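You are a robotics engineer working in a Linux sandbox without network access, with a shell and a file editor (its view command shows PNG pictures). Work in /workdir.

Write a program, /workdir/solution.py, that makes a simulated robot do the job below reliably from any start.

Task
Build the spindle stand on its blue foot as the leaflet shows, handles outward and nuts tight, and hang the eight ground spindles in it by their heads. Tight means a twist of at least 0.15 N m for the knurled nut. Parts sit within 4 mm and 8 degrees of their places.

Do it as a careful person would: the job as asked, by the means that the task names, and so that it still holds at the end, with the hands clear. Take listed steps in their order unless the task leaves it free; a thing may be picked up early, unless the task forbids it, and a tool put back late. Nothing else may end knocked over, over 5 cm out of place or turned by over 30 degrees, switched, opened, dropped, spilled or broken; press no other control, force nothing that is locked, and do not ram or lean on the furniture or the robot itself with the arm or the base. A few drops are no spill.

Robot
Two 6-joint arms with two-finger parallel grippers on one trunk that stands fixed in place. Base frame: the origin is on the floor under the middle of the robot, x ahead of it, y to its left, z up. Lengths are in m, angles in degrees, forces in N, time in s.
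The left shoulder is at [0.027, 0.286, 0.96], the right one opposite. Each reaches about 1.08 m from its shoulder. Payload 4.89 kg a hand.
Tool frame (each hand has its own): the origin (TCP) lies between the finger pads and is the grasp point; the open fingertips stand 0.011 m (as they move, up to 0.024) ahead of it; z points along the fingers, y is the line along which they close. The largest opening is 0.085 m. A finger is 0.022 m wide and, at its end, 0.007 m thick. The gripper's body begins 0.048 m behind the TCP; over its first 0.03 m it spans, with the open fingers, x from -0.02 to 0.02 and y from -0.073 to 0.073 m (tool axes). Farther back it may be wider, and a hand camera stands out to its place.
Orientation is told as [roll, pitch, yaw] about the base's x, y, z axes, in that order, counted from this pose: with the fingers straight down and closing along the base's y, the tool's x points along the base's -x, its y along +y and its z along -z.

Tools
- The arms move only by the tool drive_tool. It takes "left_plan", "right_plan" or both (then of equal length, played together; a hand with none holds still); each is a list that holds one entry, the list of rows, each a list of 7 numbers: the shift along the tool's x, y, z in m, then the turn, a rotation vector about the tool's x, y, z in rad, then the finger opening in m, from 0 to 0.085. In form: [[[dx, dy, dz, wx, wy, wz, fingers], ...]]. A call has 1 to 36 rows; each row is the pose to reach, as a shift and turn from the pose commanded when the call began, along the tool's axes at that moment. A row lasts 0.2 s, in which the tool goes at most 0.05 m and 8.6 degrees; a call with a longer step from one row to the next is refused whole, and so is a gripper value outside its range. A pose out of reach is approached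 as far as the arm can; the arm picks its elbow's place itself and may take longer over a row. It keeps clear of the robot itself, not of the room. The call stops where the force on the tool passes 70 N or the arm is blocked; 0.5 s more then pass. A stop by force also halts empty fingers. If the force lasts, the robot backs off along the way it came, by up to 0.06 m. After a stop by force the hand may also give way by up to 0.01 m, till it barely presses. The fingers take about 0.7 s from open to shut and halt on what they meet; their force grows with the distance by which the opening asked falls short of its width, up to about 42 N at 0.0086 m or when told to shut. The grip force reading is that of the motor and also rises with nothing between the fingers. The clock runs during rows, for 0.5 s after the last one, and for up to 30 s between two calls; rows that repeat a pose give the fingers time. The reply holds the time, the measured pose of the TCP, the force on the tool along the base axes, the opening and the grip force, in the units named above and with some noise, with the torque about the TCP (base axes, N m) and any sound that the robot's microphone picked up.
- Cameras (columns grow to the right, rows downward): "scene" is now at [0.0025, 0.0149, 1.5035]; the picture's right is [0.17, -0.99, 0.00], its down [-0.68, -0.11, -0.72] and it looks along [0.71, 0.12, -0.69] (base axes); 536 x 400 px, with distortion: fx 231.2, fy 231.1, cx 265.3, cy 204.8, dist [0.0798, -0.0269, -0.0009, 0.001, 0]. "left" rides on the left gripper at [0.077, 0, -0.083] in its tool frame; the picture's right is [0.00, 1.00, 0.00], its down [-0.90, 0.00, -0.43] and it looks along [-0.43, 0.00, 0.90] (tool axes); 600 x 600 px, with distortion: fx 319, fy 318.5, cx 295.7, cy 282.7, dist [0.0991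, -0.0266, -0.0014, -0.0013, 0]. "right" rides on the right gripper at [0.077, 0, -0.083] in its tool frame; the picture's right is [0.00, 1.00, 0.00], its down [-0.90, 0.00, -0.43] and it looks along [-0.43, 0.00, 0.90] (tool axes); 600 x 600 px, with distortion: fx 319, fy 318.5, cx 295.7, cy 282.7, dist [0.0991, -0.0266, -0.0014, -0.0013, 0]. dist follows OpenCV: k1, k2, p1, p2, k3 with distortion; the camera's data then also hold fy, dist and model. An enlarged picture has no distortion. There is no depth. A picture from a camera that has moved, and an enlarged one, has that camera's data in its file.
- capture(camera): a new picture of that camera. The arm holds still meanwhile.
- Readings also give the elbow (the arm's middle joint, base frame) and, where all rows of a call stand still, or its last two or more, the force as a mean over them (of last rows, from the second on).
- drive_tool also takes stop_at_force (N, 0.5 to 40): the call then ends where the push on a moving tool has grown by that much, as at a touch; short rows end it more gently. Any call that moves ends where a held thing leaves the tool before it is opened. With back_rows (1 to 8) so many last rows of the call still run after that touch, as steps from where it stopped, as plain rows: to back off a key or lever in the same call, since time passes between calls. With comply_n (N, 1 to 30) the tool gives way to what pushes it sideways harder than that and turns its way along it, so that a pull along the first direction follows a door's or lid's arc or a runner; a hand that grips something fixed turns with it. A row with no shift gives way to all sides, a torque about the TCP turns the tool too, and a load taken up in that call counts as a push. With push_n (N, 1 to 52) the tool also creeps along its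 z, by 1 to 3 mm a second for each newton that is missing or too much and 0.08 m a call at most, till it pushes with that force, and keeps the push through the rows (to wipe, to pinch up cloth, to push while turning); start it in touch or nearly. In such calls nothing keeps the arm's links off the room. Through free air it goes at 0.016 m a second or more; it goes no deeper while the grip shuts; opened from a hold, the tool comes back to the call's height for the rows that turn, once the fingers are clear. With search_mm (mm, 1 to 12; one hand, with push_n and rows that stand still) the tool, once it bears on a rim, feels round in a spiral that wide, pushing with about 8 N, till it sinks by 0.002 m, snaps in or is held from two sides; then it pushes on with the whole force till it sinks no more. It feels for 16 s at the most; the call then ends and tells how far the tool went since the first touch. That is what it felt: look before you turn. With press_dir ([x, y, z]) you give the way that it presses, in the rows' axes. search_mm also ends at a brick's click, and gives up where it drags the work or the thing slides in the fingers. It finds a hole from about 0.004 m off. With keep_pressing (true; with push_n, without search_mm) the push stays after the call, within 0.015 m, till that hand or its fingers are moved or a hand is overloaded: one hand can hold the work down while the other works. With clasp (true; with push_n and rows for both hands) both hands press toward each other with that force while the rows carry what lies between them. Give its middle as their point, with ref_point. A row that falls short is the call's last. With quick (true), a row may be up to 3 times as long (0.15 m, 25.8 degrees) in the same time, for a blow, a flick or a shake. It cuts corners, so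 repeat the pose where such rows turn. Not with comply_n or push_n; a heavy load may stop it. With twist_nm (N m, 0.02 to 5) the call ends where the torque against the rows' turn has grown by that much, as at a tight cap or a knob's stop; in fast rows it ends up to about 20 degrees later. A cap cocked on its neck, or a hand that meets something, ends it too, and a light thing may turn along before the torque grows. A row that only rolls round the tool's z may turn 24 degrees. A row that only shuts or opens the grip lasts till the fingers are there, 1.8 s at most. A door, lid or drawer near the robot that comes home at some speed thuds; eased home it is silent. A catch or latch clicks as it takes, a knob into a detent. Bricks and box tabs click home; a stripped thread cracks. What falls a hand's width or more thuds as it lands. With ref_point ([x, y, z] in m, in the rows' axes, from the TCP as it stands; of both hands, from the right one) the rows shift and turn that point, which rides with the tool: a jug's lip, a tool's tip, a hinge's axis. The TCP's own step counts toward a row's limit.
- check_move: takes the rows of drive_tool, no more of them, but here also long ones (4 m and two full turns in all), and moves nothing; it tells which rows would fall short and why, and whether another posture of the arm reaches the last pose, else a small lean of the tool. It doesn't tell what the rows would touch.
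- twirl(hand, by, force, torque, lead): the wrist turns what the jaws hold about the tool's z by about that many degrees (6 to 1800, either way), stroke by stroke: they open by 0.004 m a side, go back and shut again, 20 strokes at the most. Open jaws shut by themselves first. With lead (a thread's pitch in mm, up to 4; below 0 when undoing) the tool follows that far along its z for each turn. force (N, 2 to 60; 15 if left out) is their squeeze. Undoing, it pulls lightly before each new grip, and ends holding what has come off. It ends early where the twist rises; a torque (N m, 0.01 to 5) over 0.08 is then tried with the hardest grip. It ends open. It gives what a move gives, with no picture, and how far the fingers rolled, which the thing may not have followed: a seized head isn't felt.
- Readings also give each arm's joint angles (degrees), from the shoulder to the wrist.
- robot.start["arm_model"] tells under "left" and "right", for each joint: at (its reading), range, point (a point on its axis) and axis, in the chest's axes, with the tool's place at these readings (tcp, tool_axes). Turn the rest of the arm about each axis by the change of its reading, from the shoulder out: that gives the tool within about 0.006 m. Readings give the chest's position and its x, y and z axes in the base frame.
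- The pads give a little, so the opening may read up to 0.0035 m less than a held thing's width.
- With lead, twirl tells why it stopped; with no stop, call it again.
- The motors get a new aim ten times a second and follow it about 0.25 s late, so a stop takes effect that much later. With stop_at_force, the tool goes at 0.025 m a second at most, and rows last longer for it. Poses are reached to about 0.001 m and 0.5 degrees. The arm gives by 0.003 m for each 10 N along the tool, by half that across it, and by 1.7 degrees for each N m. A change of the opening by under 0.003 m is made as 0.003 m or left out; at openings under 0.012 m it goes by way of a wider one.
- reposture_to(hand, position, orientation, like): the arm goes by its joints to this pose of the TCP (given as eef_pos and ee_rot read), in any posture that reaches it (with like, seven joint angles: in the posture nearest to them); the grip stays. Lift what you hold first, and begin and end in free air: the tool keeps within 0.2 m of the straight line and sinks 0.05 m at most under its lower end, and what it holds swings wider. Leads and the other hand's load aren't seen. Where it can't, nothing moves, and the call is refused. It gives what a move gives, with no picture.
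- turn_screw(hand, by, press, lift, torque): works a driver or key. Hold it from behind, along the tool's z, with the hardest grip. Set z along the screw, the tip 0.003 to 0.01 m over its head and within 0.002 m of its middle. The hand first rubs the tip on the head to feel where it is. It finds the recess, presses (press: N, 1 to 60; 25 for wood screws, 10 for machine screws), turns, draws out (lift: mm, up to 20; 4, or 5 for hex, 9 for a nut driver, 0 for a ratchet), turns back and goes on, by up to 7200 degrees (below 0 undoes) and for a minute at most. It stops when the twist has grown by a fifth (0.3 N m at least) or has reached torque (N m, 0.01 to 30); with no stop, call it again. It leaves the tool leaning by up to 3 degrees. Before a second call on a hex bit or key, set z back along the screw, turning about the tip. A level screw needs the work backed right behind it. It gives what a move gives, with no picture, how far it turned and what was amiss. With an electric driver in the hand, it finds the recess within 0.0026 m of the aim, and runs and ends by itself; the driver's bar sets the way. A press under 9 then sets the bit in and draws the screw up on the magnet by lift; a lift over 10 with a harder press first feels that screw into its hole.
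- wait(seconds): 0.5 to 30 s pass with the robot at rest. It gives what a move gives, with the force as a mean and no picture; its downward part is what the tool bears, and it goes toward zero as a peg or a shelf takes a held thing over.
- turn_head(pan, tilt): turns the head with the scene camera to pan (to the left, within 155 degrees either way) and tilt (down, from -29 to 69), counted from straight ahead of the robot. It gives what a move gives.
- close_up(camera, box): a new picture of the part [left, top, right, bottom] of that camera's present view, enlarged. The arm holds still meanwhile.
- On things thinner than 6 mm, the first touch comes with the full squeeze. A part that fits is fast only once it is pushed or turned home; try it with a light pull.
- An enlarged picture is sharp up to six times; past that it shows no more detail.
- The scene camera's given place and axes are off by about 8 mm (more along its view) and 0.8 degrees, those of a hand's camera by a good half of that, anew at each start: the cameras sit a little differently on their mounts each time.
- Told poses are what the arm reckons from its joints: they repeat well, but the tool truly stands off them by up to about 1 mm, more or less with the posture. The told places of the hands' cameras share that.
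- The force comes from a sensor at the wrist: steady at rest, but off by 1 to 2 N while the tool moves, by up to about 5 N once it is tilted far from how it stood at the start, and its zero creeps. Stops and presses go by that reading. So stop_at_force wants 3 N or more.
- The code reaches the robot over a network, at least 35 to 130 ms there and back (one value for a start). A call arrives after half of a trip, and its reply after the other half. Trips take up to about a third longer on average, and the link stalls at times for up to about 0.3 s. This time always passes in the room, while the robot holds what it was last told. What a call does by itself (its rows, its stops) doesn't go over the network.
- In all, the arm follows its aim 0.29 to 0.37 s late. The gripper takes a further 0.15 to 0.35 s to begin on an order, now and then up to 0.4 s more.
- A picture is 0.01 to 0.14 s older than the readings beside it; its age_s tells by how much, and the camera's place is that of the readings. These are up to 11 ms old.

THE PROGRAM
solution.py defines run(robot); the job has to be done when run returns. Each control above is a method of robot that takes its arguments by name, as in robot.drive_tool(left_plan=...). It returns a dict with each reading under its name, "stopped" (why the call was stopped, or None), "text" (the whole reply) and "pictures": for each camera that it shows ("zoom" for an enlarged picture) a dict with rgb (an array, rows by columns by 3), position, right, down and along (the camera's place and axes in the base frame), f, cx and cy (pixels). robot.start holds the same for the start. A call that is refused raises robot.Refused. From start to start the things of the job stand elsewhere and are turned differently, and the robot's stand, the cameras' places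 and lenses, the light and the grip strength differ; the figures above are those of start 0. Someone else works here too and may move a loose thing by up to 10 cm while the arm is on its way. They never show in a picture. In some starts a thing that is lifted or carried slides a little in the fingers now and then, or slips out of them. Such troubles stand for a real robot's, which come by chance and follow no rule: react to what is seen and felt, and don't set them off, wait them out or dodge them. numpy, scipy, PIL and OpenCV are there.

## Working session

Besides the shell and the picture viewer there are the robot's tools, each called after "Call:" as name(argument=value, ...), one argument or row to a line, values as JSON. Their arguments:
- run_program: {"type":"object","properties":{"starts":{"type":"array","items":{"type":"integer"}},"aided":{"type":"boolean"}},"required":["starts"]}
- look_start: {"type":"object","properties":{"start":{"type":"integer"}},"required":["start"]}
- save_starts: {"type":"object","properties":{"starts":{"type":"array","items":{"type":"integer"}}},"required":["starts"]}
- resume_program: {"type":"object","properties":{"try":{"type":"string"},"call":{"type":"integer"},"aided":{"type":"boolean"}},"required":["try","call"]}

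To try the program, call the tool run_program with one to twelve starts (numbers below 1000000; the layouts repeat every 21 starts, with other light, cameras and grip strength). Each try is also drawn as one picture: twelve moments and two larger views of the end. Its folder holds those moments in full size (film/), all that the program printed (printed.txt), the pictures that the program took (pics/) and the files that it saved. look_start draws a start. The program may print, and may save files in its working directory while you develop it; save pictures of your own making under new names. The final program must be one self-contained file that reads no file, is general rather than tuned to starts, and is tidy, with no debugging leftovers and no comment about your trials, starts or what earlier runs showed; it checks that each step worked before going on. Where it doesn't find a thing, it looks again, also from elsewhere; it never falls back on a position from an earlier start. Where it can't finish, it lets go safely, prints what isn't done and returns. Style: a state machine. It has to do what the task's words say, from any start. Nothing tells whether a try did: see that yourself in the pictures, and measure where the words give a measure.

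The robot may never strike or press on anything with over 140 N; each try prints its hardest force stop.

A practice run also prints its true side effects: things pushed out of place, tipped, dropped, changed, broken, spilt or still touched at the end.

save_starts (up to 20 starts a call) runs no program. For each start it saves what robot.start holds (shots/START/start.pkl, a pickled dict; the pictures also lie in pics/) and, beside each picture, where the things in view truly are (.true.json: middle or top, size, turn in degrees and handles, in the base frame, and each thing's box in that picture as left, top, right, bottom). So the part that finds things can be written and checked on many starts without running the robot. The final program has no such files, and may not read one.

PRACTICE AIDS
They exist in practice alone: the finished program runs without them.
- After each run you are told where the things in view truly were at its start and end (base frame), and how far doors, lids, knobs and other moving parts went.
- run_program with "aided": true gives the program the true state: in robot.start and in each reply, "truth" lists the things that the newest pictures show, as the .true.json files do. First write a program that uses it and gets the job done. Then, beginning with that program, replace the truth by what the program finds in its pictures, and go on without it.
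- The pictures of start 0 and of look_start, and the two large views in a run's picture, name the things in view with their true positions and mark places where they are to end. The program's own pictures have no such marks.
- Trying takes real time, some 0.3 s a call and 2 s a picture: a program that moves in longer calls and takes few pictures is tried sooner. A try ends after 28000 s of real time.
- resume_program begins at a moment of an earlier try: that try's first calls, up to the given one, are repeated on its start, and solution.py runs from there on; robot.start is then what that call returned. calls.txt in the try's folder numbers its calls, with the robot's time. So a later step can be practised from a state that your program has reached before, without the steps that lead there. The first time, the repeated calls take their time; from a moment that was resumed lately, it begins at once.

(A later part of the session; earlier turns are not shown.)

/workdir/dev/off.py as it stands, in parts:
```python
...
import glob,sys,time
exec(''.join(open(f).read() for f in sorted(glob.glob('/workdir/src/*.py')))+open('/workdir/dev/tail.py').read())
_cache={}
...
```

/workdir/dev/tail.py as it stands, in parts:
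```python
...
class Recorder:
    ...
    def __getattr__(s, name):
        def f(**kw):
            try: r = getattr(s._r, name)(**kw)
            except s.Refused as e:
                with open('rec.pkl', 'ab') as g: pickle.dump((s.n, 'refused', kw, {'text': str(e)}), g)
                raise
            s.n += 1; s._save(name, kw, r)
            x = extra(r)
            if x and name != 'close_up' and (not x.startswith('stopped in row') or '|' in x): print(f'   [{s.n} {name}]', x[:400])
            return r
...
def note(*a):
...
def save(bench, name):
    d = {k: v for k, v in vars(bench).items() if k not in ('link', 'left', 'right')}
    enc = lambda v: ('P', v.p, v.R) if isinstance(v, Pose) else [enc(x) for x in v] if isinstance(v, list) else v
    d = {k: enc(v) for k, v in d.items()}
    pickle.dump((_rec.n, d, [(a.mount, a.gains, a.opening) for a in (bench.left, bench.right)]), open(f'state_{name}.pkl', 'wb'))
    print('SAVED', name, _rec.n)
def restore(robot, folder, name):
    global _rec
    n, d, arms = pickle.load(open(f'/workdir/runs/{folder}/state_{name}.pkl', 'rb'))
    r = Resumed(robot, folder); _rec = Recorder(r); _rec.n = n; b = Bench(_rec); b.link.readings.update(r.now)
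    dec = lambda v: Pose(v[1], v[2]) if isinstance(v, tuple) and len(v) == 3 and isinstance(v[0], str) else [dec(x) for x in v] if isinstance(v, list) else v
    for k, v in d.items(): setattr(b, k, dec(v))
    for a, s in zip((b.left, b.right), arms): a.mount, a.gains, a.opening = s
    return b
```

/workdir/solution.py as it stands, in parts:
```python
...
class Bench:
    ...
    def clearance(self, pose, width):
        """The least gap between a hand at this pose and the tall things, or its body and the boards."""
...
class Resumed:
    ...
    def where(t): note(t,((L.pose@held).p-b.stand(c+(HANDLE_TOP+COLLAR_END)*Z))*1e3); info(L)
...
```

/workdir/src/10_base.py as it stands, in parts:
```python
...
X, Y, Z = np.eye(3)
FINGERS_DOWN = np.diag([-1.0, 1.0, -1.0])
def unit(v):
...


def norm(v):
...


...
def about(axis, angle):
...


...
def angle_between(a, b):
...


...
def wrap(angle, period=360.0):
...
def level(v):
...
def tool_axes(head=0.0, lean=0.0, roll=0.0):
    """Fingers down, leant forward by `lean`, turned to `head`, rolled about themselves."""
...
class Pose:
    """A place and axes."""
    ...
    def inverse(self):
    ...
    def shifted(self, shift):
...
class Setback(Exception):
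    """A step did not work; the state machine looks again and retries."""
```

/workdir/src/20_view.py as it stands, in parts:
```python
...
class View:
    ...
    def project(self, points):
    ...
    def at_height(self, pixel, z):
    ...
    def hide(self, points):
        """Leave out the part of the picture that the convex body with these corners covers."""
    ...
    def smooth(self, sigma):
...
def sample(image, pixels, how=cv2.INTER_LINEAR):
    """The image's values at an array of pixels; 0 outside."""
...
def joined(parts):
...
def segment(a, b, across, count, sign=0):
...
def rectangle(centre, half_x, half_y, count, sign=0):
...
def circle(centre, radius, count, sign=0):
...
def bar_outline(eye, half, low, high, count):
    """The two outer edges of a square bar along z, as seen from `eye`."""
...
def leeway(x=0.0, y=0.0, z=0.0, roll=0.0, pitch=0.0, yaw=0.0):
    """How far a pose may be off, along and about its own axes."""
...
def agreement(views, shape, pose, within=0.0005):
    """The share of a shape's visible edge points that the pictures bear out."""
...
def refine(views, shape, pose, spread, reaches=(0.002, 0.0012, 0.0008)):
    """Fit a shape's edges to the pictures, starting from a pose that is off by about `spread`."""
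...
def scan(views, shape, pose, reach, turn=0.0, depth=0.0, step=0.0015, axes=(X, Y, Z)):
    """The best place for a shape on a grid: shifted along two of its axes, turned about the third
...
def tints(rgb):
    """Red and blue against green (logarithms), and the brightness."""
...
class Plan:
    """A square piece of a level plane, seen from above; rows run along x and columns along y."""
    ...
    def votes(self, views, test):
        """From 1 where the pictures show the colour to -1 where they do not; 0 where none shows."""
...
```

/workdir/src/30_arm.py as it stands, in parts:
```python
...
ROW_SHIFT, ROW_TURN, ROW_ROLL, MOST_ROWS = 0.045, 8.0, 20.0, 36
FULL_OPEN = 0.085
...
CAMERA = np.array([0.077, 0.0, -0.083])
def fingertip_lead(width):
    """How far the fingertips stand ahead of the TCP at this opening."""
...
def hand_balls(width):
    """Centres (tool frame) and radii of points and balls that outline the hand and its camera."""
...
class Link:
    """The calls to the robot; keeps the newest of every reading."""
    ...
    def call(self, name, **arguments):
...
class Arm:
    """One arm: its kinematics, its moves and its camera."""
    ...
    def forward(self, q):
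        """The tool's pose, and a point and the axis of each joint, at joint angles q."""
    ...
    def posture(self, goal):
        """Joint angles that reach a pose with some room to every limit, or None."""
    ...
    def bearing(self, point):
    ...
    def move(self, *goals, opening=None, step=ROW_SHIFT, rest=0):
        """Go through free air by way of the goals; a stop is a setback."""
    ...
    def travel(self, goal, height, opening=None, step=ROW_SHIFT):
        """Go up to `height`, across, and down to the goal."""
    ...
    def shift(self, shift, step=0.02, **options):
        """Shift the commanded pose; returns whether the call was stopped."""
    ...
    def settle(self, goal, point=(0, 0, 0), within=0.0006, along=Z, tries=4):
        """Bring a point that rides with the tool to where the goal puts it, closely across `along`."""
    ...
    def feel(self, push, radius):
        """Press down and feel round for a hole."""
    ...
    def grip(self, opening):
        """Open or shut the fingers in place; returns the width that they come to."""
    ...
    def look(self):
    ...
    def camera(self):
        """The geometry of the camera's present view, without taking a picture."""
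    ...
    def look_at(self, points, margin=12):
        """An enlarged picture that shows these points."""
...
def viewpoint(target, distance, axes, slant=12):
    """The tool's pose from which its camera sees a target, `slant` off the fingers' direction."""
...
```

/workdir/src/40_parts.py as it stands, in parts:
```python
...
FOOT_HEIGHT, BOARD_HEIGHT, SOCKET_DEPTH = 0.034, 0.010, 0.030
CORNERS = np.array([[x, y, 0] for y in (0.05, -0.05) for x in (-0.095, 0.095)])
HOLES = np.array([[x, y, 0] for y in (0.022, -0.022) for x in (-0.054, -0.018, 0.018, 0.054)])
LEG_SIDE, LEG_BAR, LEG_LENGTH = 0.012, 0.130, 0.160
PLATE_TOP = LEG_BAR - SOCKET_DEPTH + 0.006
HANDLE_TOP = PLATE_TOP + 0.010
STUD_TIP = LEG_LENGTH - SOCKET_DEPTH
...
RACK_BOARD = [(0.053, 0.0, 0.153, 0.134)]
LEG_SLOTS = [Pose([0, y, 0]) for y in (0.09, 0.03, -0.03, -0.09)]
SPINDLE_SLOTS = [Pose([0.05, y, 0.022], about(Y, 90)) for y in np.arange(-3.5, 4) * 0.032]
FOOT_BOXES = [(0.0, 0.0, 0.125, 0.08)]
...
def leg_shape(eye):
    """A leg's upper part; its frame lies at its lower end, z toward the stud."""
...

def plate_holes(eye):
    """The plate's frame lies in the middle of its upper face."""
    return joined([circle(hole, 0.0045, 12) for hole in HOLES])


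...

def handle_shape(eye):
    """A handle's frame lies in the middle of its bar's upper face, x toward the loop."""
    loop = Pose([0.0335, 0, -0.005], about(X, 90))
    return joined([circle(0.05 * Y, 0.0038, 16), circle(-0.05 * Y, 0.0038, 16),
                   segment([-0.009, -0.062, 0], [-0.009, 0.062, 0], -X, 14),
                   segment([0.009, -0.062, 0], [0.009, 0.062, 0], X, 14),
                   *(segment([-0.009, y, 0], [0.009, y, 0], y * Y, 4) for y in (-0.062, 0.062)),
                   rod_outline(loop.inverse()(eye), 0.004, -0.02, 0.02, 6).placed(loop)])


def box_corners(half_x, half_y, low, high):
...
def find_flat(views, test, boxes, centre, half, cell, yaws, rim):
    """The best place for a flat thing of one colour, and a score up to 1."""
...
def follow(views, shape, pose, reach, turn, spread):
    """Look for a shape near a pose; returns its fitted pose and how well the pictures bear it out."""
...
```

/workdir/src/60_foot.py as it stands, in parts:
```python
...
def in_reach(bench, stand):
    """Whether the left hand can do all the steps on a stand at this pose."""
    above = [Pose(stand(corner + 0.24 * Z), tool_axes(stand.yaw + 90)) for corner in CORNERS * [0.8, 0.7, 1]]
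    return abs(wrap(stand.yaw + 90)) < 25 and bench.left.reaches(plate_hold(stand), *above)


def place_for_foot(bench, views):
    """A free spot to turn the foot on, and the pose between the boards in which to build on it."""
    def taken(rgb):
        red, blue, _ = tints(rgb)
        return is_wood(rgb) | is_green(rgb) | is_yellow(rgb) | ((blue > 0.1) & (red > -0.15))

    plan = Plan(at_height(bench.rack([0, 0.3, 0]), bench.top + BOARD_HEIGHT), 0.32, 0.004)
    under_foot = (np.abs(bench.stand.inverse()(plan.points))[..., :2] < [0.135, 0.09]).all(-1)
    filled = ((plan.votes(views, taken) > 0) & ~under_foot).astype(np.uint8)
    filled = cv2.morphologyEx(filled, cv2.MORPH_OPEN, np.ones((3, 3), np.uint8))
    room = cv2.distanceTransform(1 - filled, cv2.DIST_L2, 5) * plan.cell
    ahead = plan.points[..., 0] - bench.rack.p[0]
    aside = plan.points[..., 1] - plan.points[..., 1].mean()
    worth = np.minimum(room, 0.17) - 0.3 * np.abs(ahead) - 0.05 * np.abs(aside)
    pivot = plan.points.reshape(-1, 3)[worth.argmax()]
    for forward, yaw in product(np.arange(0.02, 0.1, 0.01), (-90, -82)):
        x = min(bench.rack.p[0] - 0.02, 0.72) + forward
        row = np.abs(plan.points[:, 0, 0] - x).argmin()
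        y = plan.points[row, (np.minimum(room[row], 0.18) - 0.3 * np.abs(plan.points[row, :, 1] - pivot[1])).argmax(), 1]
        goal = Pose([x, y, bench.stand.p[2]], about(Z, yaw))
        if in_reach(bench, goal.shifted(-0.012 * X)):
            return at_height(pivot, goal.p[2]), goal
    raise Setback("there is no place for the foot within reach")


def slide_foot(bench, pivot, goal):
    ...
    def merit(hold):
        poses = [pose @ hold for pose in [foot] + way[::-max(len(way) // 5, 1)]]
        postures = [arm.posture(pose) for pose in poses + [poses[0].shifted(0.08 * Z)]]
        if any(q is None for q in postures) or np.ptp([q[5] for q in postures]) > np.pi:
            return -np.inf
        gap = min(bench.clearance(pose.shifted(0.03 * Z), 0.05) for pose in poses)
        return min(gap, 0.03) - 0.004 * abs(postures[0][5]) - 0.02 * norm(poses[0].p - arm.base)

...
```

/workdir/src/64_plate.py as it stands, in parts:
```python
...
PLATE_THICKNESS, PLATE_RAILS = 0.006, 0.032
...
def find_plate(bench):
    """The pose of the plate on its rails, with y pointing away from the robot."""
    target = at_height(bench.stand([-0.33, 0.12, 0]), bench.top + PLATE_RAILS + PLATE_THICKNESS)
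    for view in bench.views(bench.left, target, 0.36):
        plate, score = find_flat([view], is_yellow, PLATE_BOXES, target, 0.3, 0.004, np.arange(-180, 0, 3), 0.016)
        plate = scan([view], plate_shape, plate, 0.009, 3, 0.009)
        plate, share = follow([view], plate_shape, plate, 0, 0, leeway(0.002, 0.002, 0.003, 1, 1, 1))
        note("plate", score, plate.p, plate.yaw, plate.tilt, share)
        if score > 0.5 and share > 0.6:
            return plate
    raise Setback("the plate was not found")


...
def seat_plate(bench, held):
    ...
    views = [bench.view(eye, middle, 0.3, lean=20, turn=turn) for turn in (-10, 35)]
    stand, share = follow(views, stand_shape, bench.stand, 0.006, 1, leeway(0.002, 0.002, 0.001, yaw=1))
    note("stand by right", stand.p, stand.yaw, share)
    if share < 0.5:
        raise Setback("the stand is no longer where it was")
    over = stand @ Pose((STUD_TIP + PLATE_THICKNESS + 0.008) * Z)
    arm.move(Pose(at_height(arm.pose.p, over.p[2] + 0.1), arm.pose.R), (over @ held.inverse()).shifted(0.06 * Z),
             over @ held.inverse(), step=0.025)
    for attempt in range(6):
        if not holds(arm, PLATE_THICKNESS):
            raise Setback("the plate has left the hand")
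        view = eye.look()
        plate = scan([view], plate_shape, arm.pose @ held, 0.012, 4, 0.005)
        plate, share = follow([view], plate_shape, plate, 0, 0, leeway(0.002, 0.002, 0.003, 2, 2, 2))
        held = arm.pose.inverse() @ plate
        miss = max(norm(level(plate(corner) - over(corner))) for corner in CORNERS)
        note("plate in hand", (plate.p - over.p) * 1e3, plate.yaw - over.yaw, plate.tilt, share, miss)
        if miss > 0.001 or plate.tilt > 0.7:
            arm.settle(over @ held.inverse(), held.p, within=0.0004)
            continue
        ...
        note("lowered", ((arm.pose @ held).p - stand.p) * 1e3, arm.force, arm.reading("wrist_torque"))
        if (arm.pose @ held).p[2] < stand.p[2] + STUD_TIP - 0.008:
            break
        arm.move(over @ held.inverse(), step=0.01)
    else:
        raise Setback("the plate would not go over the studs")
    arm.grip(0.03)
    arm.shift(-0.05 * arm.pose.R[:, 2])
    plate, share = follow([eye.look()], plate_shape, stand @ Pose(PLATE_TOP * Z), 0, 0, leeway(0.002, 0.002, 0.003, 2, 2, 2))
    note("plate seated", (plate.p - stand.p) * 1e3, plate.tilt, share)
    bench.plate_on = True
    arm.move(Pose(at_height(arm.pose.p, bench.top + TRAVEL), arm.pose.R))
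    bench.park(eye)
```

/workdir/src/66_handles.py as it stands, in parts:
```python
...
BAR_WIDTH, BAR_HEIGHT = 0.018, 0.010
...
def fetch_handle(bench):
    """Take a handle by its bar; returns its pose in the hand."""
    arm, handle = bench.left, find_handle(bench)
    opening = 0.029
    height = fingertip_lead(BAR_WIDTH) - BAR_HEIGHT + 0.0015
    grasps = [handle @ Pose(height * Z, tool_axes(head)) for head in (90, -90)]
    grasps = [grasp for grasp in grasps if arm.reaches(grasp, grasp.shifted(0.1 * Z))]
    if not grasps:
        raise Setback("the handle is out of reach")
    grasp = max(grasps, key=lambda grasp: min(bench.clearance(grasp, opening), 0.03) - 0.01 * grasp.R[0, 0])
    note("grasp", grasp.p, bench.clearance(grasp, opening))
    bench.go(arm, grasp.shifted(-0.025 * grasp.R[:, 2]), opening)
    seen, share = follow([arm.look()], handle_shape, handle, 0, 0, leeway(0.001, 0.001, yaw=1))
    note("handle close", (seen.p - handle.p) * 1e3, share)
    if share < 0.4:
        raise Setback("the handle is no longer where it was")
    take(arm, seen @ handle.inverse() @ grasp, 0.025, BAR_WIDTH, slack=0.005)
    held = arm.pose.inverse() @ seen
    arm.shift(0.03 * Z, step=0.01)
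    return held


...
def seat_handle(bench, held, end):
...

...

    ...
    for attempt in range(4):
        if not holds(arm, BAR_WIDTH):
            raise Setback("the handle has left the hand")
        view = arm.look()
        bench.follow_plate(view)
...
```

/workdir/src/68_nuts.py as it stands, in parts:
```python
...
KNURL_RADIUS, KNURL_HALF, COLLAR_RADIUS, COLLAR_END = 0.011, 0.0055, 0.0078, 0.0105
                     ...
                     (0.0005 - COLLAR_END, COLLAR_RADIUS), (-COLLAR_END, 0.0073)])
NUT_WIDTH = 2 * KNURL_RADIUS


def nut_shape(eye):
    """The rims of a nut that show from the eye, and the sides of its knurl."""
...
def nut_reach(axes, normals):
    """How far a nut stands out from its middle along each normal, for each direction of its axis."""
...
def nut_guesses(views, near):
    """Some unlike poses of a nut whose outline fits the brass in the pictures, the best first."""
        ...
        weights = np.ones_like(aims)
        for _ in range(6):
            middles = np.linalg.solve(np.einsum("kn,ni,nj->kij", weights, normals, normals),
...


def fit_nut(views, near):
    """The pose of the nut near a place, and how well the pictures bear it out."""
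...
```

```bash
cd /workdir && cat > src/50_bench.py <<'E'


# ---------------------------------------------------------------- the workplace

TRAVEL = 0.25
TABLE_TINTS = (0.02, -0.2)
PARKED = {"left": Pose([0.52, 0.48, 1.1], tool_axes()), "right": Pose([0.48, -0.42, 1.08], tool_axes())}


def distances(points, boxes):
    """How far each point is from the nearest of some boxes, each a pose and half sizes."""
    least = np.full(np.shape(points)[:-1], np.inf)
    for box, half in boxes:
        outside = np.maximum(np.abs(box.inverse()(points)) - half, 0)
        least = np.minimum(least, np.sqrt((outside * outside).sum(-1)))
    return least


def room(poses, width, boxes):
    """For each pose of a hand, its least distance from the boxes."""
    centres, radii = hand_balls(width)
    return (distances(np.array([pose(centres) for pose in poses]), boxes) - radii).min(1)


class Bench:
    """What is known of the workplace, and ways to look at it and to move about in it."""

    def __init__(self, robot):
        self.link = Link(robot)
        self.left, self.right = Arm(self.link, "left"), Arm(self.link, "right")
        self.stand = self.rack = None
        self.standing_legs, self.loose_nuts = [], []
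        self.legs_in, self.handles_on, self.nuts_on, self.spindles_in = [], [], [], []
        self.plate_on = False

    @property
    def top(self):
        return self.left.top

    # -- room

    def tall_things(self):
        leg = (0.007, 0.007, LEG_LENGTH / 2)
        boxes = [(pose @ Pose(Z * LEG_LENGTH / 2), leg) for pose in self.standing_legs]
        if self.rack is not None:
            boxes.append((self.rack @ Pose([0.29, 0.0, 0.1]), (0.05, 0.18, 0.12)))
        if self.stand is not None:
            boxes += [(self.stand @ Pose(corner - 0.015 * Z), (0.012, 0.012, 0.015)) for corner in CORNERS]
            boxes += [(self.stand @ Pose(CORNERS[k] + 0.05 * Z), leg) for k in self.legs_in]
            if self.plate_on:
                boxes.append((self.stand @ Pose(0.117 * Z), (0.137, 0.064, 0.018)))
        return boxes

    def all_things(self, arm):
        """The tall things and the low ones, at the heights at which this arm sees them."""
        front = 0.42 if self.rack is None else self.rack.p[0] - 0.2
        boxes = self.tall_things() + [(Pose([front + 0.5, 0, arm.top - 0.1]), (0.5, 2.0, 0.1))]
        if self.stand is not None:
            boxes.append((Pose(at_height(self.stand.p, arm.top), self.stand.R), (0.125, 0.08, 0.014)))
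        if self.rack is not None:
            rack = Pose(at_height(self.rack.p, arm.top + BOARD_HEIGHT), self.rack.R)
            boxes += [(rack @ Pose([x, y, 0]), (a, b, height)) for x, y, a, b, height in RACK_RELIEF]
            boxes.append((rack @ Pose([0.053, 0, -BOARD_HEIGHT]), (0.153, 0.134, BOARD_HEIGHT)))
        return boxes

    def allows(self, arm, *poses):
        """Whether the arm reaches these poses with its wrist clear of everything."""
        for pose in poses:
            q = arm.posture(pose)
            if q is None or distances(arm.forward(q)[1][3:5], self.all_things(arm)).min() < 0.065:
                return False
        return True

    def go(self, arm, goal, opening=None, hanging=0.0, step=ROW_SHIFT):
        """Travel above everything, with room for a load that hangs this far below the hand."""
        arm.travel(goal, self.top + TRAVEL + hanging, opening, step)

    def park(self, arm):
        if norm(arm.pose.p - PARKED[arm.side].p) > 0.02:
            self.go(arm, PARKED[arm.side])

    def call_up(self, arm):
        """Make way for one arm by parking the other."""
        self.park(self.right if arm is self.left else self.left)
        return arm

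    def vantage(self, arm, target, distance, lean=0, turn=0, roll=0):
        """A free pose within reach from which the arm's camera sees the target, or None."""
        for farther, more in product((1.0, 1.2, 1.45), range(0, 61, 10)):
            axes = tool_axes(arm.bearing(target) + turn, min(lean + more, 60), roll)
            pose = viewpoint(target, distance * farther, axes)
            if room([pose], FULL_OPEN, self.all_things(arm))[0] > 0.025 and self.allows(arm, pose):
                return pose
        return None

    def visit(self, arm, target, distance, opening=FULL_OPEN, **how):
        """Take the arm's camera to where it sees a place."""
        pose = self.vantage(arm, target, distance, **how)
        if pose is None:
            raise Setback(f"the {arm.side} camera cannot get a view of the place")
        self.go(arm, pose, 0 if arm.opening == 0 else opening)

    def view(self, arm, target, distance, **how):
        self.visit(arm, target, distance, **how)
        return arm.look()

    def views(self, arm, target, distance):
        """Pictures of a place from one side after another, for as long as they are asked for."""
        for lean, turn, farther in ((0, 0, 1.0), (25, 30, 1.15), (25, -30, 1.15)):
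            if self.vantage(arm, target, distance * farther, lean, turn) is not None:
                yield self.view(arm, target, distance * farther, lean=lean, turn=turn)

    def without_stand(self, view):
        """The picture, with the stand's upper part left out."""
        view.hide(self.stand(box_corners(0.142, 0.072, PLATE_TOP - 0.012, STUD_TIP + 0.008)))
        return view

    # -- the stand

    def foot_in(self, view, near, half):
        """The foot's pose as one picture shows it, or None."""
        centre = at_height(near, self.top + 0.012)
        pose, score = find_flat([view], is_blue, FOOT_BOXES, centre, half, 0.004, np.arange(-180, 0, 3), 0.02)
        if score < 0.4:
            return None
        pose = Pose(at_height(pose.p, self.top + FOOT_HEIGHT), pose.R)
        pose = scan([view], foot_outline, pose, 0.012, 3, 0.018)
        pose = refine([view], foot_shape, pose, leeway(0.004, 0.004, 0.006, 1, 1, 2))
        return pose if agreement([view], foot_shape, pose) > 0.55 else None

    def balance(self, arm, view, foot):
        """Take a camera's colour cast from the bare table round the foot."""
        plan = Plan(at_height(foot.p, self.top), 0.2, 0.004)
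        colours, seen = plan.colours(view)
        beyond = (np.abs(foot.inverse()(plan.points))[..., :2] - [0.125, 0.08]).max(-1)
        red, blue, _ = tints(colours[seen & (beyond > 0.012) & (beyond < 0.035)])
        if len(red) > 100:
            cast = np.clip([np.median(red), np.median(blue)] - np.array(TABLE_TINTS), -0.12, 0.12)
            arm.gains = arm.gains * np.exp([-cast[0], 0, -cast[1]])

    def find_foot(self):
        """Look for the foot all over the bench."""
        for place in ([0.76, 0.17], [0.72, 0.4], [0.72, -0.05]):
            target = np.array([*place, self.top])
            for view in self.views(self.left, target, 0.42):
                foot = self.foot_in(view, target, 0.45)
                if foot is not None:
                    self.stand = Pose(at_height(foot.p, self.top + FOOT_HEIGHT), about(Z, foot.yaw))
                    return
        raise Setback("the foot was not found")

    def calibrate(self, arm):
        """Find how the arm's camera truly sits on it, from views of the foot; returns the foot's pose."""
        arm.mount, views, poses = np.zeros(6), [], []
        for lean, turn, roll in ((0, 0, 90), (0, 0, 0), (0, 0, -90), (35, -25, -30), (45, 0, 0), (35, 25, 30)):
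            if self.vantage(arm, self.stand.p, 0.25, lean, turn, roll) is None:
                continue
            view = self.view(arm, self.stand.p, 0.25, lean=lean, turn=turn, roll=roll)
            foot = self.foot_in(view, self.stand.p, 0.3)
            if foot is None:
                continue
            if abs(wrap(foot.yaw - self.stand.yaw)) > 90:
                foot = foot @ Pose(np.zeros(3), about(Z, 180))
            views.append(view)
            poses.append(foot)
        if len(views) < 4:
            raise Setback("too few pictures showed the foot")
        mount, foot, misfit = calibrate(views, poses, foot_shape)
        note("calibrated", arm.side, len(views), mount[:3] * 1e3, np.degrees(mount[3:]), foot.p, foot.yaw, misfit)
        if misfit > 0.0009:
            raise Setback("the foot did not stay in one place")
        self.balance(arm, views[1], foot)
        arm.mount, arm.top = mount, foot.p[2] - FOOT_HEIGHT
        return Pose(foot.p, about(Z, foot.yaw))

    def follow_plate(self, view, reach=0.006):
        """Measure the stand again by the plate that lies on it."""
        guess = self.stand @ Pose(PLATE_TOP * Z)
        free = [k for k in range(len(HOLES)) if k not in self.spindles_in]
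        plate, share = follow([view], lambda eye: plate_marks(free), guess, reach, 1, leeway(0.002, 0.002, yaw=0.4))
        note("stand by plate", (plate.p - guess.p) * 1e3, plate.yaw - guess.yaw, share)
        if share < 0.4:
            raise Setback("the stand is no longer where it was")
        self.stand = plate @ Pose(-PLATE_TOP * Z)

    # -- the rack

    def find_rack(self):
        """Look for the board that holds the legs and the spindles."""
        target = np.array([self.stand.p[0] - 0.02, self.stand.p[1] - 0.3, self.top + BOARD_HEIGHT])
        for view in self.views(self.right, target, 0.4):
            rack, score = find_flat([view], is_wood, RACK_BOARD, target, 0.36, 0.004, np.arange(-24, 25, 2), 0.02)
            note("rack", rack.p, rack.yaw, score)
            if score > 0.45:
                self.rack = rack
                return
        raise Setback("the rack was not found")

    def follow_rack(self, view):
        """Measure the rack again with the right camera; returns whether the picture bore it out."""
        guess = Pose(at_height(self.rack.p, self.right.top + BOARD_HEIGHT), self.rack.R)
        rack, share = follow([view], block_shape, guess, 0.012, 2, leeway(0.002, 0.002, yaw=1))
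        note("rack by block", (rack.p - guess.p) * 1e3, rack.yaw - guess.yaw, share)
        if share > 0.5:
            self.rack = rack
        return share > 0.5
E
python3 - <<'E'
s=open('/workdir/src/40_parts.py').read()
s=s.replace('''LEG_SLOTS =''','''BLOCK_HEIGHT = 0.022
RACK_RELIEF = [(0.0, 0.0, 0.015, 0.12, BLOCK_HEIGHT), (0.12, 0.0, 0.07, 0.128, 0.028),
               *((-0.068, y, 0.003, 0.003, 0.012) for y in (0.09, 0.03, -0.03, -0.09))]
LEG_SLOTS =''')
a=s.index('def plate_holes'); b=s.index('def handle_shape')
s=s[:a]+'''def block_shape(eye):
    """The rack's block, once the legs are out of it."""
    return joined([rectangle(BLOCK_HEIGHT * Z, 0.0145, 0.1195, 8),
                   *(rectangle(slot(BLOCK_HEIGHT * Z), 0.0065, 0.0065, 4, 1) for slot in LEG_SLOTS)])


def plate_marks(holes):
    """Some of the plate's holes and its long edges; its frame lies in the middle of its upper face."""
    return joined([*(circle(HOLES[k], 0.0045, 12) for k in holes),
                   *(segment([-0.08, y, 0], [0.08, y, 0], y * Y, 12) for y in (-0.0637, 0.0637))])


def plate_shape(eye):
    return joined([*(circle(hole, 0.0045, 12) for hole in HOLES), *(circle(corner, 0.00375, 10) for corner in CORNERS),
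                   rectangle(np.zeros(3), 0.108, 0.064, 10)])


'''+s[b:]
open('/workdir/src/40_parts.py','w').write(s)

s=open('/workdir/src/60_foot.py').read()
s=s.replace('''        gap = min(bench.clearance(pose.shifted(0.03 * Z), 0.05) for pose in poses)
''','''        gap = room([pose.shifted(0.03 * Z) for pose in poses], 0.05, bench.tall_things()).min()
''')
s=s.replace('room = cv2.distanceTransform','free = cv2.distanceTransform').replace('np.minimum(room, 0.17)','np.minimum(free, 0.17)').replace('np.minimum(room[row], 0.18)','np.minimum(free[row], 0.18)')
s=s.replace('''    above = [Pose(stand(corner + 0.24 * Z), tool_axes(stand.yaw + 90)) for corner in CORNERS * [0.8, 0.7, 1]]
''','''    places = [*(CORNERS + 0.2 * Z), *(HOLES + 0.29 * Z)]
    above = [Pose(stand(place), tool_axes(stand.yaw + 90)) for place in places]
''')
open('/workdir/src/60_foot.py','w').write(s)
E
cat > src/55_hands.py <<'E'


# ---------------------------------------------------------------- taking hold


def take(arm, grasp, approach, width, slack=0.002):
    """Close in along the fingers, feeling for obstacles, and grip a thing of a known width."""
    opening, ahead = arm.opening, grasp.R[:, 2]
    arm.settle(grasp.shifted(-approach * ahead), along=ahead)
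    for _ in range(3):
        stopped = arm.shift(grasp.p - arm.pose.p, stop_at_force=6)
        if not stopped or norm(grasp.p - arm.pose.p) < slack:
            break
        note("met", (grasp.p - arm.pose.p) * 1e3, arm.force)
        arm.shift(-0.004 * ahead)
    else:
        arm.shift(-approach * ahead)
        raise Setback("the fingers met something")
    if abs(arm.grip(0) - width) > 0.003:
        note("width", arm.width)
        arm.grip(opening)
        arm.shift(-approach * ahead)
        raise Setback("the fingers did not close on the part")


def holds(arm, width):
    return arm.opening == 0 and abs(arm.width - width) < 0.003


def check_hold(arm, width, name):
    if not holds(arm, width):
        raise Setback(f"the {name} has left the hand")
E
cat > src/62_legs.py <<'E'


# ---------------------------------------------------------------- step 2: the legs


def leg_end(eye):
    """A leg's lower end: its outline and the lower edges of the faces that are turned to the eye."""
    faces = [out for out in (X, -X, Y, -Y) if eye @ out > 0.02]
    runs = [0.005 * np.cross(Z, out) for out in faces]
    return joined([bar_outline(eye, 0.006, 0.001, 0.02, 12),
                   *(segment(0.0057 * out - run, 0.0057 * out + run, out - Z, 10, -1) for out, run in zip(faces, runs))])


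def held_leg(eye):
    return joined([leg_end(eye), leg_shape(eye)])


def find_legs(bench):
    """Find the legs that stand in the rack, with the left camera."""
    for view in bench.views(bench.left, bench.rack([0.02, 0, 0.06]), 0.33):
        guess = Pose(at_height(bench.rack.p, bench.top + BOARD_HEIGHT), bench.rack.R)
        rack, share = follow([view], rack_shape, guess, 0.018, 3, leeway(0.002, 0.002, yaw=1))
        found = [(rack @ slot, agreement([view], leg_shape, rack @ slot, 0.001)) for slot in LEG_SLOTS]
        note("legs", rack.p, rack.yaw, share, [round(float(share), 2) for pose, share in found])
        if share > 0.45:
            bench.rack = rack
            bench.standing_legs = [pose for pose, share in found if share > 0.55]
            if len(bench.standing_legs) + len(bench.legs_in) >= len(CORNERS):
                return


def leg_grasp(bench, leg):
    """A grasp on a standing leg, with the hand leaning no more than its reach needs."""
    for lean, height, head in product(range(40, 66, 5), (0.07, 0.085, 0.1), (0, -90)):
        axes = tool_axes(leg.yaw + head, lean)
        grasp = Pose(leg(height * Z) - 0.008 * axes[:, 2], axes)
        before = grasp.shifted(-0.045 * axes[:, 2])
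        lowest = grasp.shifted(-0.006 * Z)
        if (bench.allows(bench.left, grasp, grasp.shifted(0.04 * Z))
                and room([lowest, before], 0.035, bench.all_things(bench.left)).min() > 0.008
                and lowest(CAMERA)[2] > bench.stand.p[2] + 0.034):
            return grasp
    raise Setback("the leg is out of reach")


def fetch_leg(bench):
    """Take the nearest leg from the rack; returns its pose in the hand."""
    arm = bench.left
    leg = bench.standing_legs.pop(0)
    grasp = leg_grasp(bench, leg)
    bench.go(arm, grasp.shifted(-0.045 * grasp.R[:, 2]), 0.035)
    seen, share = follow([arm.look()], leg_shape, leg, 0, 0, leeway(0.0005, 0.001))
    note("leg", (seen.p - leg.p) * 1e3, share)
    if share < 0.4:
        raise Setback("the leg is no longer where it was")
    take(arm, grasp.shifted(seen.p - leg.p), 0.04, LEG_SIDE)
    held = arm.pose.inverse() @ seen
    arm.shift(0.04 * Z, step=0.01)
    return held


def seat_leg(bench, held, corner):
    """Put the leg in the hand into a socket."""
    arm = bench.left
    socket = bench.stand @ Pose(CORNERS[corner])

    def hand_over(height):
        """The hand's pose that puts the leg upright, square with the socket and this high over it."""
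        poses = [socket @ Pose(height * Z, about(Z, turn)) @ held.inverse() for turn in (0, 90, 180, 270)]
        return max(poses, key=lambda pose: pose.R[0, 2])

    def depth():
        return (socket.p - (arm.pose @ held).p)[2]

    bench.go(arm, hand_over(0.02), hanging=0.02)
    check_hold(arm, LEG_SIDE, "leg")
    view = arm.look()
    socket, share = follow([view], socket_shape, socket, 0.005, 0, leeway(0.002, 0.002))
    leg = refine([view], held_leg, arm.pose @ held, leeway(0.001, 0.001, 0.002, 1, 1), (0.004, 0.002, 0.001))
    note("hover", (socket.p - bench.stand(CORNERS[corner])) * 1e3, share, "leg moved", (leg.p - (arm.pose @ held).p) * 1e3, leg.tilt, agreement([view], held_leg, leg))
    if share < 0.5:
        raise Setback("the socket is no longer where it was")
    held = arm.pose.inverse() @ leg
    for _ in range(6):
        arm.settle(hand_over(0.003), held.p, within=0.0003)
        touched = arm.shift(-0.013 * Z, step=0.003, stop_at_force=5)
        note("down", touched, ((arm.pose @ held).p - socket.p) * 1e3, arm.force)
        if not touched or depth() > 0.005:
            break
        view = arm.look_at([socket(0.014 * d) for d in (X, -X, Y, -Y)] + [socket(0.02 * Z)], 6)
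        socket = refine([view], socket_shape, socket, leeway(0.0005, 0.0005))
        leg = Pose(at_height((arm.pose @ held).p, socket.p[2]), (arm.pose @ held).R)
        leg = scan([view], leg_end, leg, 0.009, step=0.0005)
        leg = refine([view], leg_end, leg, leeway(0.001, 0.001), (0.0008, 0.0005))
        held = arm.pose.inverse() @ leg
        note("touch", (leg.p - socket.p) * 1e3, agreement([view], socket_shape, socket), agreement([view], leg_end, leg))
        if norm(leg.p - socket.p) < 0.001:
            arm.feel(8, 0.002)
            if depth() > 0.003:
                break
        arm.shift(0.004 * Z)
    else:
        raise Setback("the leg would not enter its socket")
    arm.shift(-(SOCKET_DEPTH + 0.005 - depth()) * Z, step=0.004, stop_at_force=10)
    if depth() < SOCKET_DEPTH - 0.004:
        arm.feel(20, 0.001)
    note("home", ((arm.pose @ held).p - socket.p) * 1e3, arm.force)
    arm.grip(0.035)
    arm.shift(-0.06 * arm.pose.R[:, 2])
    place = socket @ Pose(-SOCKET_DEPTH * Z)
    leg, share = follow([arm.look()], leg_shape, place, 0, 0, leeway(0.0005, 0.0005, 0.003, 0.5, 0.5))
    note("seated", (leg.p - place.p) * 1e3, leg.tilt, share)
    if share < 0.5 or norm(leg.p - place.p) > 0.003:
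        raise Setback("the leg does not stand in its socket")
E
python3 - <<'E'
s=open('/workdir/src/64_plate.py').read()
s=s.replace('''        if not holds(arm, PLATE_THICKNESS):
            raise Setback("the plate has left the hand")
''','''        check_hold(arm, PLATE_THICKNESS, "plate")
''').replace('for attempt in range','for _ in range')
a=s.index('    plate, share = follow([eye.look()], plate_shape, stand @')
s=s[:a]+'''    place = stand @ Pose(PLATE_TOP * Z)
    plate, share = follow([eye.look()], plate_shape, place, 0, 0, leeway(0.002, 0.002, 0.003, 2, 2, 2))
    note("plate seated", (plate.p - place.p) * 1e3, plate.tilt, share)
    arm.move(Pose(at_height(arm.pose.p, bench.top + TRAVEL), arm.pose.R))
    if share < 0.45 or norm(plate.p - place.p) > 0.004 or plate.tilt > 2:
        raise Setback("the plate does not lie on the legs")
'''
s=s.replace("score > 0.5 and share > 0.6","score > 0.5 and share > 0.5")
open('/workdir/src/64_plate.py','w').write(s)
s=open('/workdir/src/66_handles.py').read()
s=s.replace('''        if not holds(arm, BAR_WIDTH):
            raise Setback("the handle has left the hand")
''','''        check_hold(arm, BAR_WIDTH, "handle")
''').replace('for attempt in range','for _ in range')
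s=s.replace('''    grasp = max(grasps, key=lambda grasp: min(bench.clearance(grasp, opening), 0.03) - 0.01 * grasp.R[0, 0])
    note("grasp", grasp.p, bench.clearance(grasp, opening))
''','''    grasp = max(grasps, key=lambda grasp: min(room([grasp], opening, bench.tall_things())[0], 0.03) - 0.01 * grasp.R[0, 0])
''')
s+='''    if share < 0.4 or norm(handle.p - place.p) > 0.003:
        raise Setback("the handle does not lie on the plate")
'''
open('/workdir/src/66_handles.py','w').write(s)

s=open('/workdir/src/68_nuts.py').read()
a=s.index('def fit_nut')
s=s[:a]+'''def face_marks(view, nut):
    """The share of the nut's face that is not plain in a picture, as it should be."""
    eye = nut.inverse()(view.pose.p)
    if abs(unit(eye)[2]) < 0.35:
        return 0.0
    z, radii = (KNURL_HALF, np.arange(0.0048, 0.0097, 0.0004)) if eye[2] > 0 else (-COLLAR_END, (0.0048, 0.0055, 0.0062))
    pixels = view.project(nut(np.array([circle(z * Z, radius, 24).points for radius in radii])))
    brightness = np.log(sample(view.smooth(1), pixels).mean(-1) + 8)
    return float((np.ptp(brightness, axis=0) > 0.2).mean())


def fit_nut(views, near):
    """The pose of the nut near a place, and how well the pictures bear it out."""
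    best = (None, 0.0)
    for guess, misfit in nut_guesses(views, near):
        nut = refine(views, nut_shape, guess, leeway(0.001, 0.001, 0.001, 6, 6), (0.0012, 0.0007))
        marks = np.mean([face_marks(view, nut) for view in views])
        score = agreement(views, nut_shape, nut, 0.0004) - 500 * misfit - 0.3 * marks
        note("    nut guess", guess.R[:, 2], round(misfit * 1e3, 2), "->", nut.R[:, 2], round(marks, 2), round(score, 2))
        if score > best[1]:
            best = (nut, score)
    return best


def brass_spots(bench, view, centre, half):
    """The places on the bench at which a picture shows a nut-sized patch of brass."""
    plan = Plan(at_height(centre, bench.top + 0.018), half, 0.002)
    brass = (plan.votes([bench.without_stand(view)], is_brass) > 0).astype(np.float32)
    brass[bench.rack.inverse()(plan.points)[..., 0] > 0.22] = 0
    filled, spots = cv2.GaussianBlur(brass, (0, 0), 3), []
    while filled.max() > 0.4 and len(spots) < 8:
        spots.append(plan.points.reshape(-1, 3)[filled.argmax()])
        filled[np.linalg.norm(plan.points - spots[-1], axis=-1) < 0.019] = 0
    return spots


def survey_nuts(bench):
    """Look for the loose nuts: on and round the rack, then farther off."""
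    missing = len(CORNERS) - len(bench.nuts_on)
    bench.loose_nuts = []
    for arm, target in ((bench.right, bench.rack([-0.06, 0, 0])), (bench.right, bench.rack([0.05, -0.15, 0])),
                        (bench.left, bench.stand([0, -0.08, -FOOT_HEIGHT]))):
        for view in bench.views(bench.call_up(arm), target, 0.33):
            if arm is bench.right:
                bench.follow_rack(view)
            for spot in brass_spots(bench, view, target, 0.3):
                if all(norm(level(spot - nut.p)) > 0.018 for nut in bench.loose_nuts):
                    bench.loose_nuts.append(Pose(spot))
            note("nuts", [nut.p for nut in bench.loose_nuts])
            if len(bench.loose_nuts) >= missing:
                return
        if bench.loose_nuts:
            return
    raise Setback("no nut was found")


def measure_nut(bench, arm, near):
    """The pose of the nut near a place, from enlarged pictures taken from three sides."""
    views = []
    for lean, turn in ((30, 45), (0, 0), (30, -45), (15, 90), (15, -90)):
        if bench.vantage(arm, near, 0.17, lean, turn) is None:
            continue
        bench.visit(arm, near, 0.17, lean=lean, turn=turn)
        views.append(bench.without_stand(arm.look_at([near], 50)))
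        nut, score = fit_nut(views, near) if len(views) > 2 else (None, 0.0)
        if score > 0.5:
            note("nut", nut.p, nut.R[:, 2], nut.tilt, score)
            return nut
    raise Setback("the nut could not be made out")


def among_nuts(bench, arm):
    return bench.all_things(arm) + [(nut, (0.011, 0.011, 0.011)) for nut in bench.loose_nuts]


def standing_flat(bench, arm, nut):
    """The nut's pose on the left arm's reckoning if it stands upright on a level place, else None."""
    height = nut.p[2] - COLLAR_END - arm.top
    support = min((0.0, BOARD_HEIGHT, BOARD_HEIGHT + BLOCK_HEIGHT), key=lambda level: abs(level - height))
    if nut.tilt < 8 and abs(support - height) < 0.003:
        return Pose(at_height(nut.p, bench.top + support + COLLAR_END))
    return None


def screwing_grasp(bench, nut):
    """The left hand's grasp from straight above on an upright nut, or None if there is no room or reach."""
    arm, place = bench.left, nut.p + (fingertip_lead(NUT_WIDTH) - KNURL_HALF + 0.0005) * Z
    turns = np.arange(-90, 91, 15)
    grasps = [Pose(place, tool_axes(arm.bearing(place) + turn)) for turn in turns]
    gaps = room(grasps, NUT_OPENING, among_nuts(bench, arm))
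    best = (np.minimum(gaps, 0.005) - 1e-5 * np.abs(turns)).argmax()
    return grasps[best] if gaps[best] > 0.002 and bench.allows(arm, grasps[best], grasps[best].shifted(0.06 * Z)) else None


def nut_grasps(bench, arm, nut):
    """The grasps on a nut for which there is room, each as a pose, the width gripped and a cost."""
    axis = nut.R[:, 2]
    first = unit(np.cross(axis, Z)) if 5 < nut.tilt < 175 else unit(np.cross(axis, X))
    ways = [(about(axis, spin) @ first, nut.p, NUT_WIDTH) for spin in range(0, 360, 15)]
    ways += [(side * axis, nut([0, 0, (KNURL_HALF - COLLAR_END) / 2]), KNURL_HALF + COLLAR_END) for side in (-1, 1)]
    grasps, things = [], among_nuts(bench, arm)
    for across, middle, width in ways:
        poses, costs = [], []
        for lean, bite, aside in product(range(-40, 41, 10), (0.001, 0.0035, 0.006), (0, -0.004, 0.004)):
            ahead = about(across, lean) @ unit(across[2] * across - Z)
            if abs(across[2]) < 0.6 and ahead[2] < -0.7 and (bite > 0.003 or abs(ahead @ axis) > 0.7):
                axes = np.column_stack([np.cross(across, ahead), across, ahead])
                poses.append(Pose(middle + axes @ [aside, 0, bite - fingertip_lead(width)], axes))
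                costs.append((1 + ahead[2]) + 40 * (0.006 - bite) + 20 * abs(aside))
        if poses:
            gaps = room(poses, width + NUT_OPENING - NUT_WIDTH, things)
            grasps += [(pose, width, cost + cramp(gap)) for pose, cost, gap in zip(poses, costs, gaps) if gap > 0.0008]
    return grasps


def cramp(gap):
    return (max(0.004 - gap, 0) / 0.003) ** 2


def landing_cost(before, after):
    """How bad it is to let a nut go at a tilt, given the tilt at which it lay; None where it may fall any way."""
    if after < 26:
        return (after / 22) ** 2
    if 80 < after < 108:
        return (3 if before > 115 else 8) + ((after - 92) / 14) ** 2
    return 12 if after > 160 else None


def set_down_pose(bench, arm, held, width, lean):
    """Where the hand, at a lean, can set its nut down on the rack for the left hand to take; or None."""
    axis = tool_axes(0, lean, 180) @ held.R[:, 2]
    low = nut_reach(axis[None], -Z[None])[0, 0]
    rack, things = Pose(at_height(bench.rack.p, arm.top + BOARD_HEIGHT), bench.rack.R), among_nuts(bench, arm)
    spots = [rack([x, y, 0]) for y in (0.06, 0.112, 0.0, -0.06) for x in (-0.046, -0.078)]
    if axis[2] > 0.8:
        spots += [rack([0, y, BLOCK_HEIGHT]) for y in (0.06, 0.0, -0.06)]
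    choices = []
    for spot in spots:
        upright = Pose(at_height(spot, spot[2] - arm.top + bench.top + COLLAR_END))
        if any(norm(level(spot - nut.p)) < 0.036 for nut in bench.loose_nuts):
            continue
        if axis[2] > 0.8 and screwing_grasp(bench, upright) is None:
            continue
        axes = [tool_axes(rack.yaw + head, lean, 180) for head in range(0, 360, 15)]
        poses = [Pose(spot + (low + 0.001) * Z - R @ held.p, R) for R in axes]
        gaps = room(poses, width + NUT_OPENING - NUT_WIDTH, things)
        choices += [(cramp(gap) + 0.01 * len(choices) / 24, pose) for gap, pose in zip(gaps, poses) if gap > 0.001]
    for _, pose in sorted(choices, key=lambda choice: choice[0]):
        if bench.allows(arm, pose, pose.shifted(0.05 * Z)):
            return pose
    return None


def plan_turning(bench, arm, nut):
    """The grasp and the setting down that bring a nut nearest to standing upright."""
    plans = []
    for grasp, width, cost in nut_grasps(bench, arm, nut):
        held = grasp.inverse() @ nut
        for lean in range(-40, 81, 5):
            landing = landing_cost(nut.tilt, angle_between(tool_axes(0, lean, 180) @ held.R[:, 2], Z))
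            if landing is not None:
                plans.append((cost + landing + (lean / 70) ** 2, grasp, width, held, lean))
    reached, placed = {}, {}
    for cost, grasp, width, held, lean in sorted(plans, key=lambda plan: plan[0]):
        if id(grasp) not in reached:
            reached[id(grasp)] = bench.allows(arm, grasp, grasp.shifted(-0.03 * grasp.R[:, 2]), grasp.shifted(0.05 * Z))
        kind = (lean, *np.round(np.r_[held.p * 1000, held.R[:, 2] * 10]))
        if reached[id(grasp)] and kind not in placed and len(placed) < 150:
            placed[kind] = set_down_pose(bench, arm, held, width, lean)
            if placed[kind] is not None:
                note("plan", round(cost, 2), "pick", grasp.R[:, 2], width, held.p * 1e3, "place lean", lean, placed[kind].R[:, 2], bench.rack.inverse()((placed[kind] @ held).p), (placed[kind] @ held).tilt, len(placed))
                return grasp, width, placed[kind]
    raise Setback("there is no way to take hold of the nut")


def turn_nut(bench, arm, nut):
    """Take a nut and set it down nearer to upright, within the left hand's reach; returns where."""
    grasp, width, place = plan_turning(bench, arm, nut)
    opening = width + NUT_OPENING - NUT_WIDTH
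    bench.go(arm, grasp.shifted(-0.03 * grasp.R[:, 2]), opening)
    seen = nut_close_by(arm, nut, arm.pose.R[:, 1], np.cross(arm.pose.R[:, 1], unit(nut.p - arm.pose(CAMERA))))
    take(arm, grasp.shifted(seen.p - nut.p), 0.03, width, slack=0.003)
    held = arm.pose.inverse() @ seen
    arm.shift(0.04 * Z, step=0.01)
    bench.go(arm, place.shifted(0.03 * Z), hanging=-0.1)
    check_hold(arm, width, "nut")
    arm.settle(place.shifted(0.005 * Z), held.p, within=0.001)
    arm.shift(-0.009 * Z, step=0.002, stop_at_force=4)
    note("set down", (arm.pose.p - place.p) * 1e3, arm.force)
    spot = (arm.pose @ held).p
    arm.grip(opening + 0.002)
    arm.shift(0.035 * unit(Z - arm.pose.R[:, 2]), step=0.01)
    return spot


def nut_close_by(arm, nut, first, second):
    """Measure a nut again, along two directions, in an enlarged picture from where the arm is."""
    view, start = arm.look_at([nut.p], 50), Pose(nut.p, np.column_stack([first, second, np.cross(first, second)]))
    inner = start.inverse() @ nut
    moved, share = follow([view], lambda eye: nut_shape(inner.inverse()(eye)).placed(inner), start, 0.005, 0,
                          leeway(0.002, 0.002))
    note("nut close", (moved.p - nut.p) * 1e3, share)
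    if share < 0.5:
        raise Setback("the nut is no longer where it was")
    return moved @ inner


def fetch_nut(bench, nut):
    """Take an upright nut from above with the left hand; returns its pose in the hand."""
    arm, grasp = bench.left, screwing_grasp(bench, nut)
    before = grasp.shifted(0.03 * Z)
    near = at_height(before.p + 0.05 * unit(level(arm.base - before.p)), bench.top + TRAVEL)
    bench.go(arm, Pose(near, grasp.R), NUT_OPENING)
    arm.move(before)
    seen = nut_close_by(arm, nut, X, Y)
    take(arm, grasp.shifted(seen.p - nut.p), 0.03, NUT_WIDTH)
    held = arm.pose.inverse() @ Pose(seen.p, arm.pose.R @ FINGERS_DOWN)
    arm.move(before, Pose(near, grasp.R), step=0.02)
    return held


def screw_nut(bench, held, corner):
    """Set the nut in the hand on a stud and twirl it down until it is tight."""
    arm = bench.left

    def seat():
        return bench.stand(CORNERS[corner] + (HANDLE_TOP + COLLAR_END) * Z)

    def hand_over(height):
        return Pose(seat() + height * Z, about(Z, arm.bearing(seat()))) @ held.inverse()

    stud = STUD_TIP - HANDLE_TOP
    bench.go(arm, hand_over(stud + 0.015))
    for _ in range(4):
        check_hold(arm, NUT_WIDTH, "nut")
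        bench.follow_plate(arm.look())
        nut = arm.pose @ held
        nut, share = follow([arm.look_at([nut.p], 50)], nut_shape, nut, 0, 0, leeway(0.001, 0.0005))
        note("nut in hand", (nut.p - (arm.pose @ held).p) * 1e3, share)
        held = arm.pose.inverse() @ nut
        arm.settle(hand_over(stud + 0.002), held.p, within=0.0003)
        arm.shift(-(stud + 0.002) * Z, step=0.003, stop_at_force=5)
        note("on stud", ((arm.pose @ held).p - seat()) * 1e3, arm.force)
        if ((arm.pose @ held).p - seat())[2] < stud - 0.005:
            break
        arm.move(hand_over(stud + 0.015), step=0.01)
    else:
        raise Setback("the nut would not go over the stud")
    rolled = 0.0
    for _ in range(8):
        reply = bench.link.call("twirl", hand="left", by=1800, force=15, torque=TIGHT, lead=1)
        rolled += reply["fingers rolled"]
        if reply["stopped"]:
            break
    arm.opening = arm.width
    note("twirled", rolled, reply["stopped"], ((arm.pose @ held).p - seat()) * 1e3)
    nut, share = follow([arm.look_at([seat()], 50)], nut_shape, Pose(seat()), 0, 0, leeway(0.0003, 0.0003, 0.003))
    note("nut seated", (nut.p - seat()) * 1e3, share)
    arm.shift(0.04 * Z)
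    if not reply["stopped"] or share < 0.5 or nut.p[2] - seat()[2] > 0.0025:
        raise Setback("the nut is not tight")
'''
s=s.replace("NUT_WIDTH = 2 * KNURL_RADIUS\n","NUT_WIDTH, NUT_OPENING = 2 * KNURL_RADIUS, 0.03\nTIGHT = 0.3\n")
open('/workdir/src/68_nuts.py','w').write(s)
E
cat > dev/e5.py <<'E'
def run(robot):
    b=restore(robot,'013_start1','handles'); L,R=b.left,b.right
    L.top=0.7395; R.top=0.7724-FOOT_HEIGHT; b.rack=Pose([0.7159,-0.1809,0.7495],about(Z,-0.2)); b.handles_on=[1,-1]
    for c in range(4):
        survey_nuts(b)
        b.loose_nuts.sort(key=lambda n:-n.p[1]); near=b.loose_nuts.pop(0).p
        for k in range(4):
            nut=measure_nut(b,R,near); flat=standing_flat(b,R,nut)
            if flat and screwing_grasp(b,flat): break
            near=turn_nut(b,R,nut)
        b.call_up(L)
        held=fetch_nut(b,flat); screw_nut(b,held,c); b.nuts_on.append(c)
    save(b,'nuts')
E
python3 - <<'E'
s=open('/workdir/dev/tail.py').read()
s=s.replace("for k, v in d.items(): setattr(b, k, dec(v))","for k, v in d.items():\n        if k != 'top': setattr(b, k, dec(v))")
s=s.replace("[(a.mount, a.gains, a.opening) for","[(a.mount, a.gains, a.opening, a.top) for").replace("a.mount, a.gains, a.opening = s","a.mount, a.gains, a.opening, a.top = (*s, 0.74)[:4]")
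s=s.replace("if x and name != 'close_up' and","if x and name not in ('close_up', 'twirl') and")
open('/workdir/dev/tail.py','w').write(s)
E
dev/build.sh dev/e5.py
```

```text
(no output)
```

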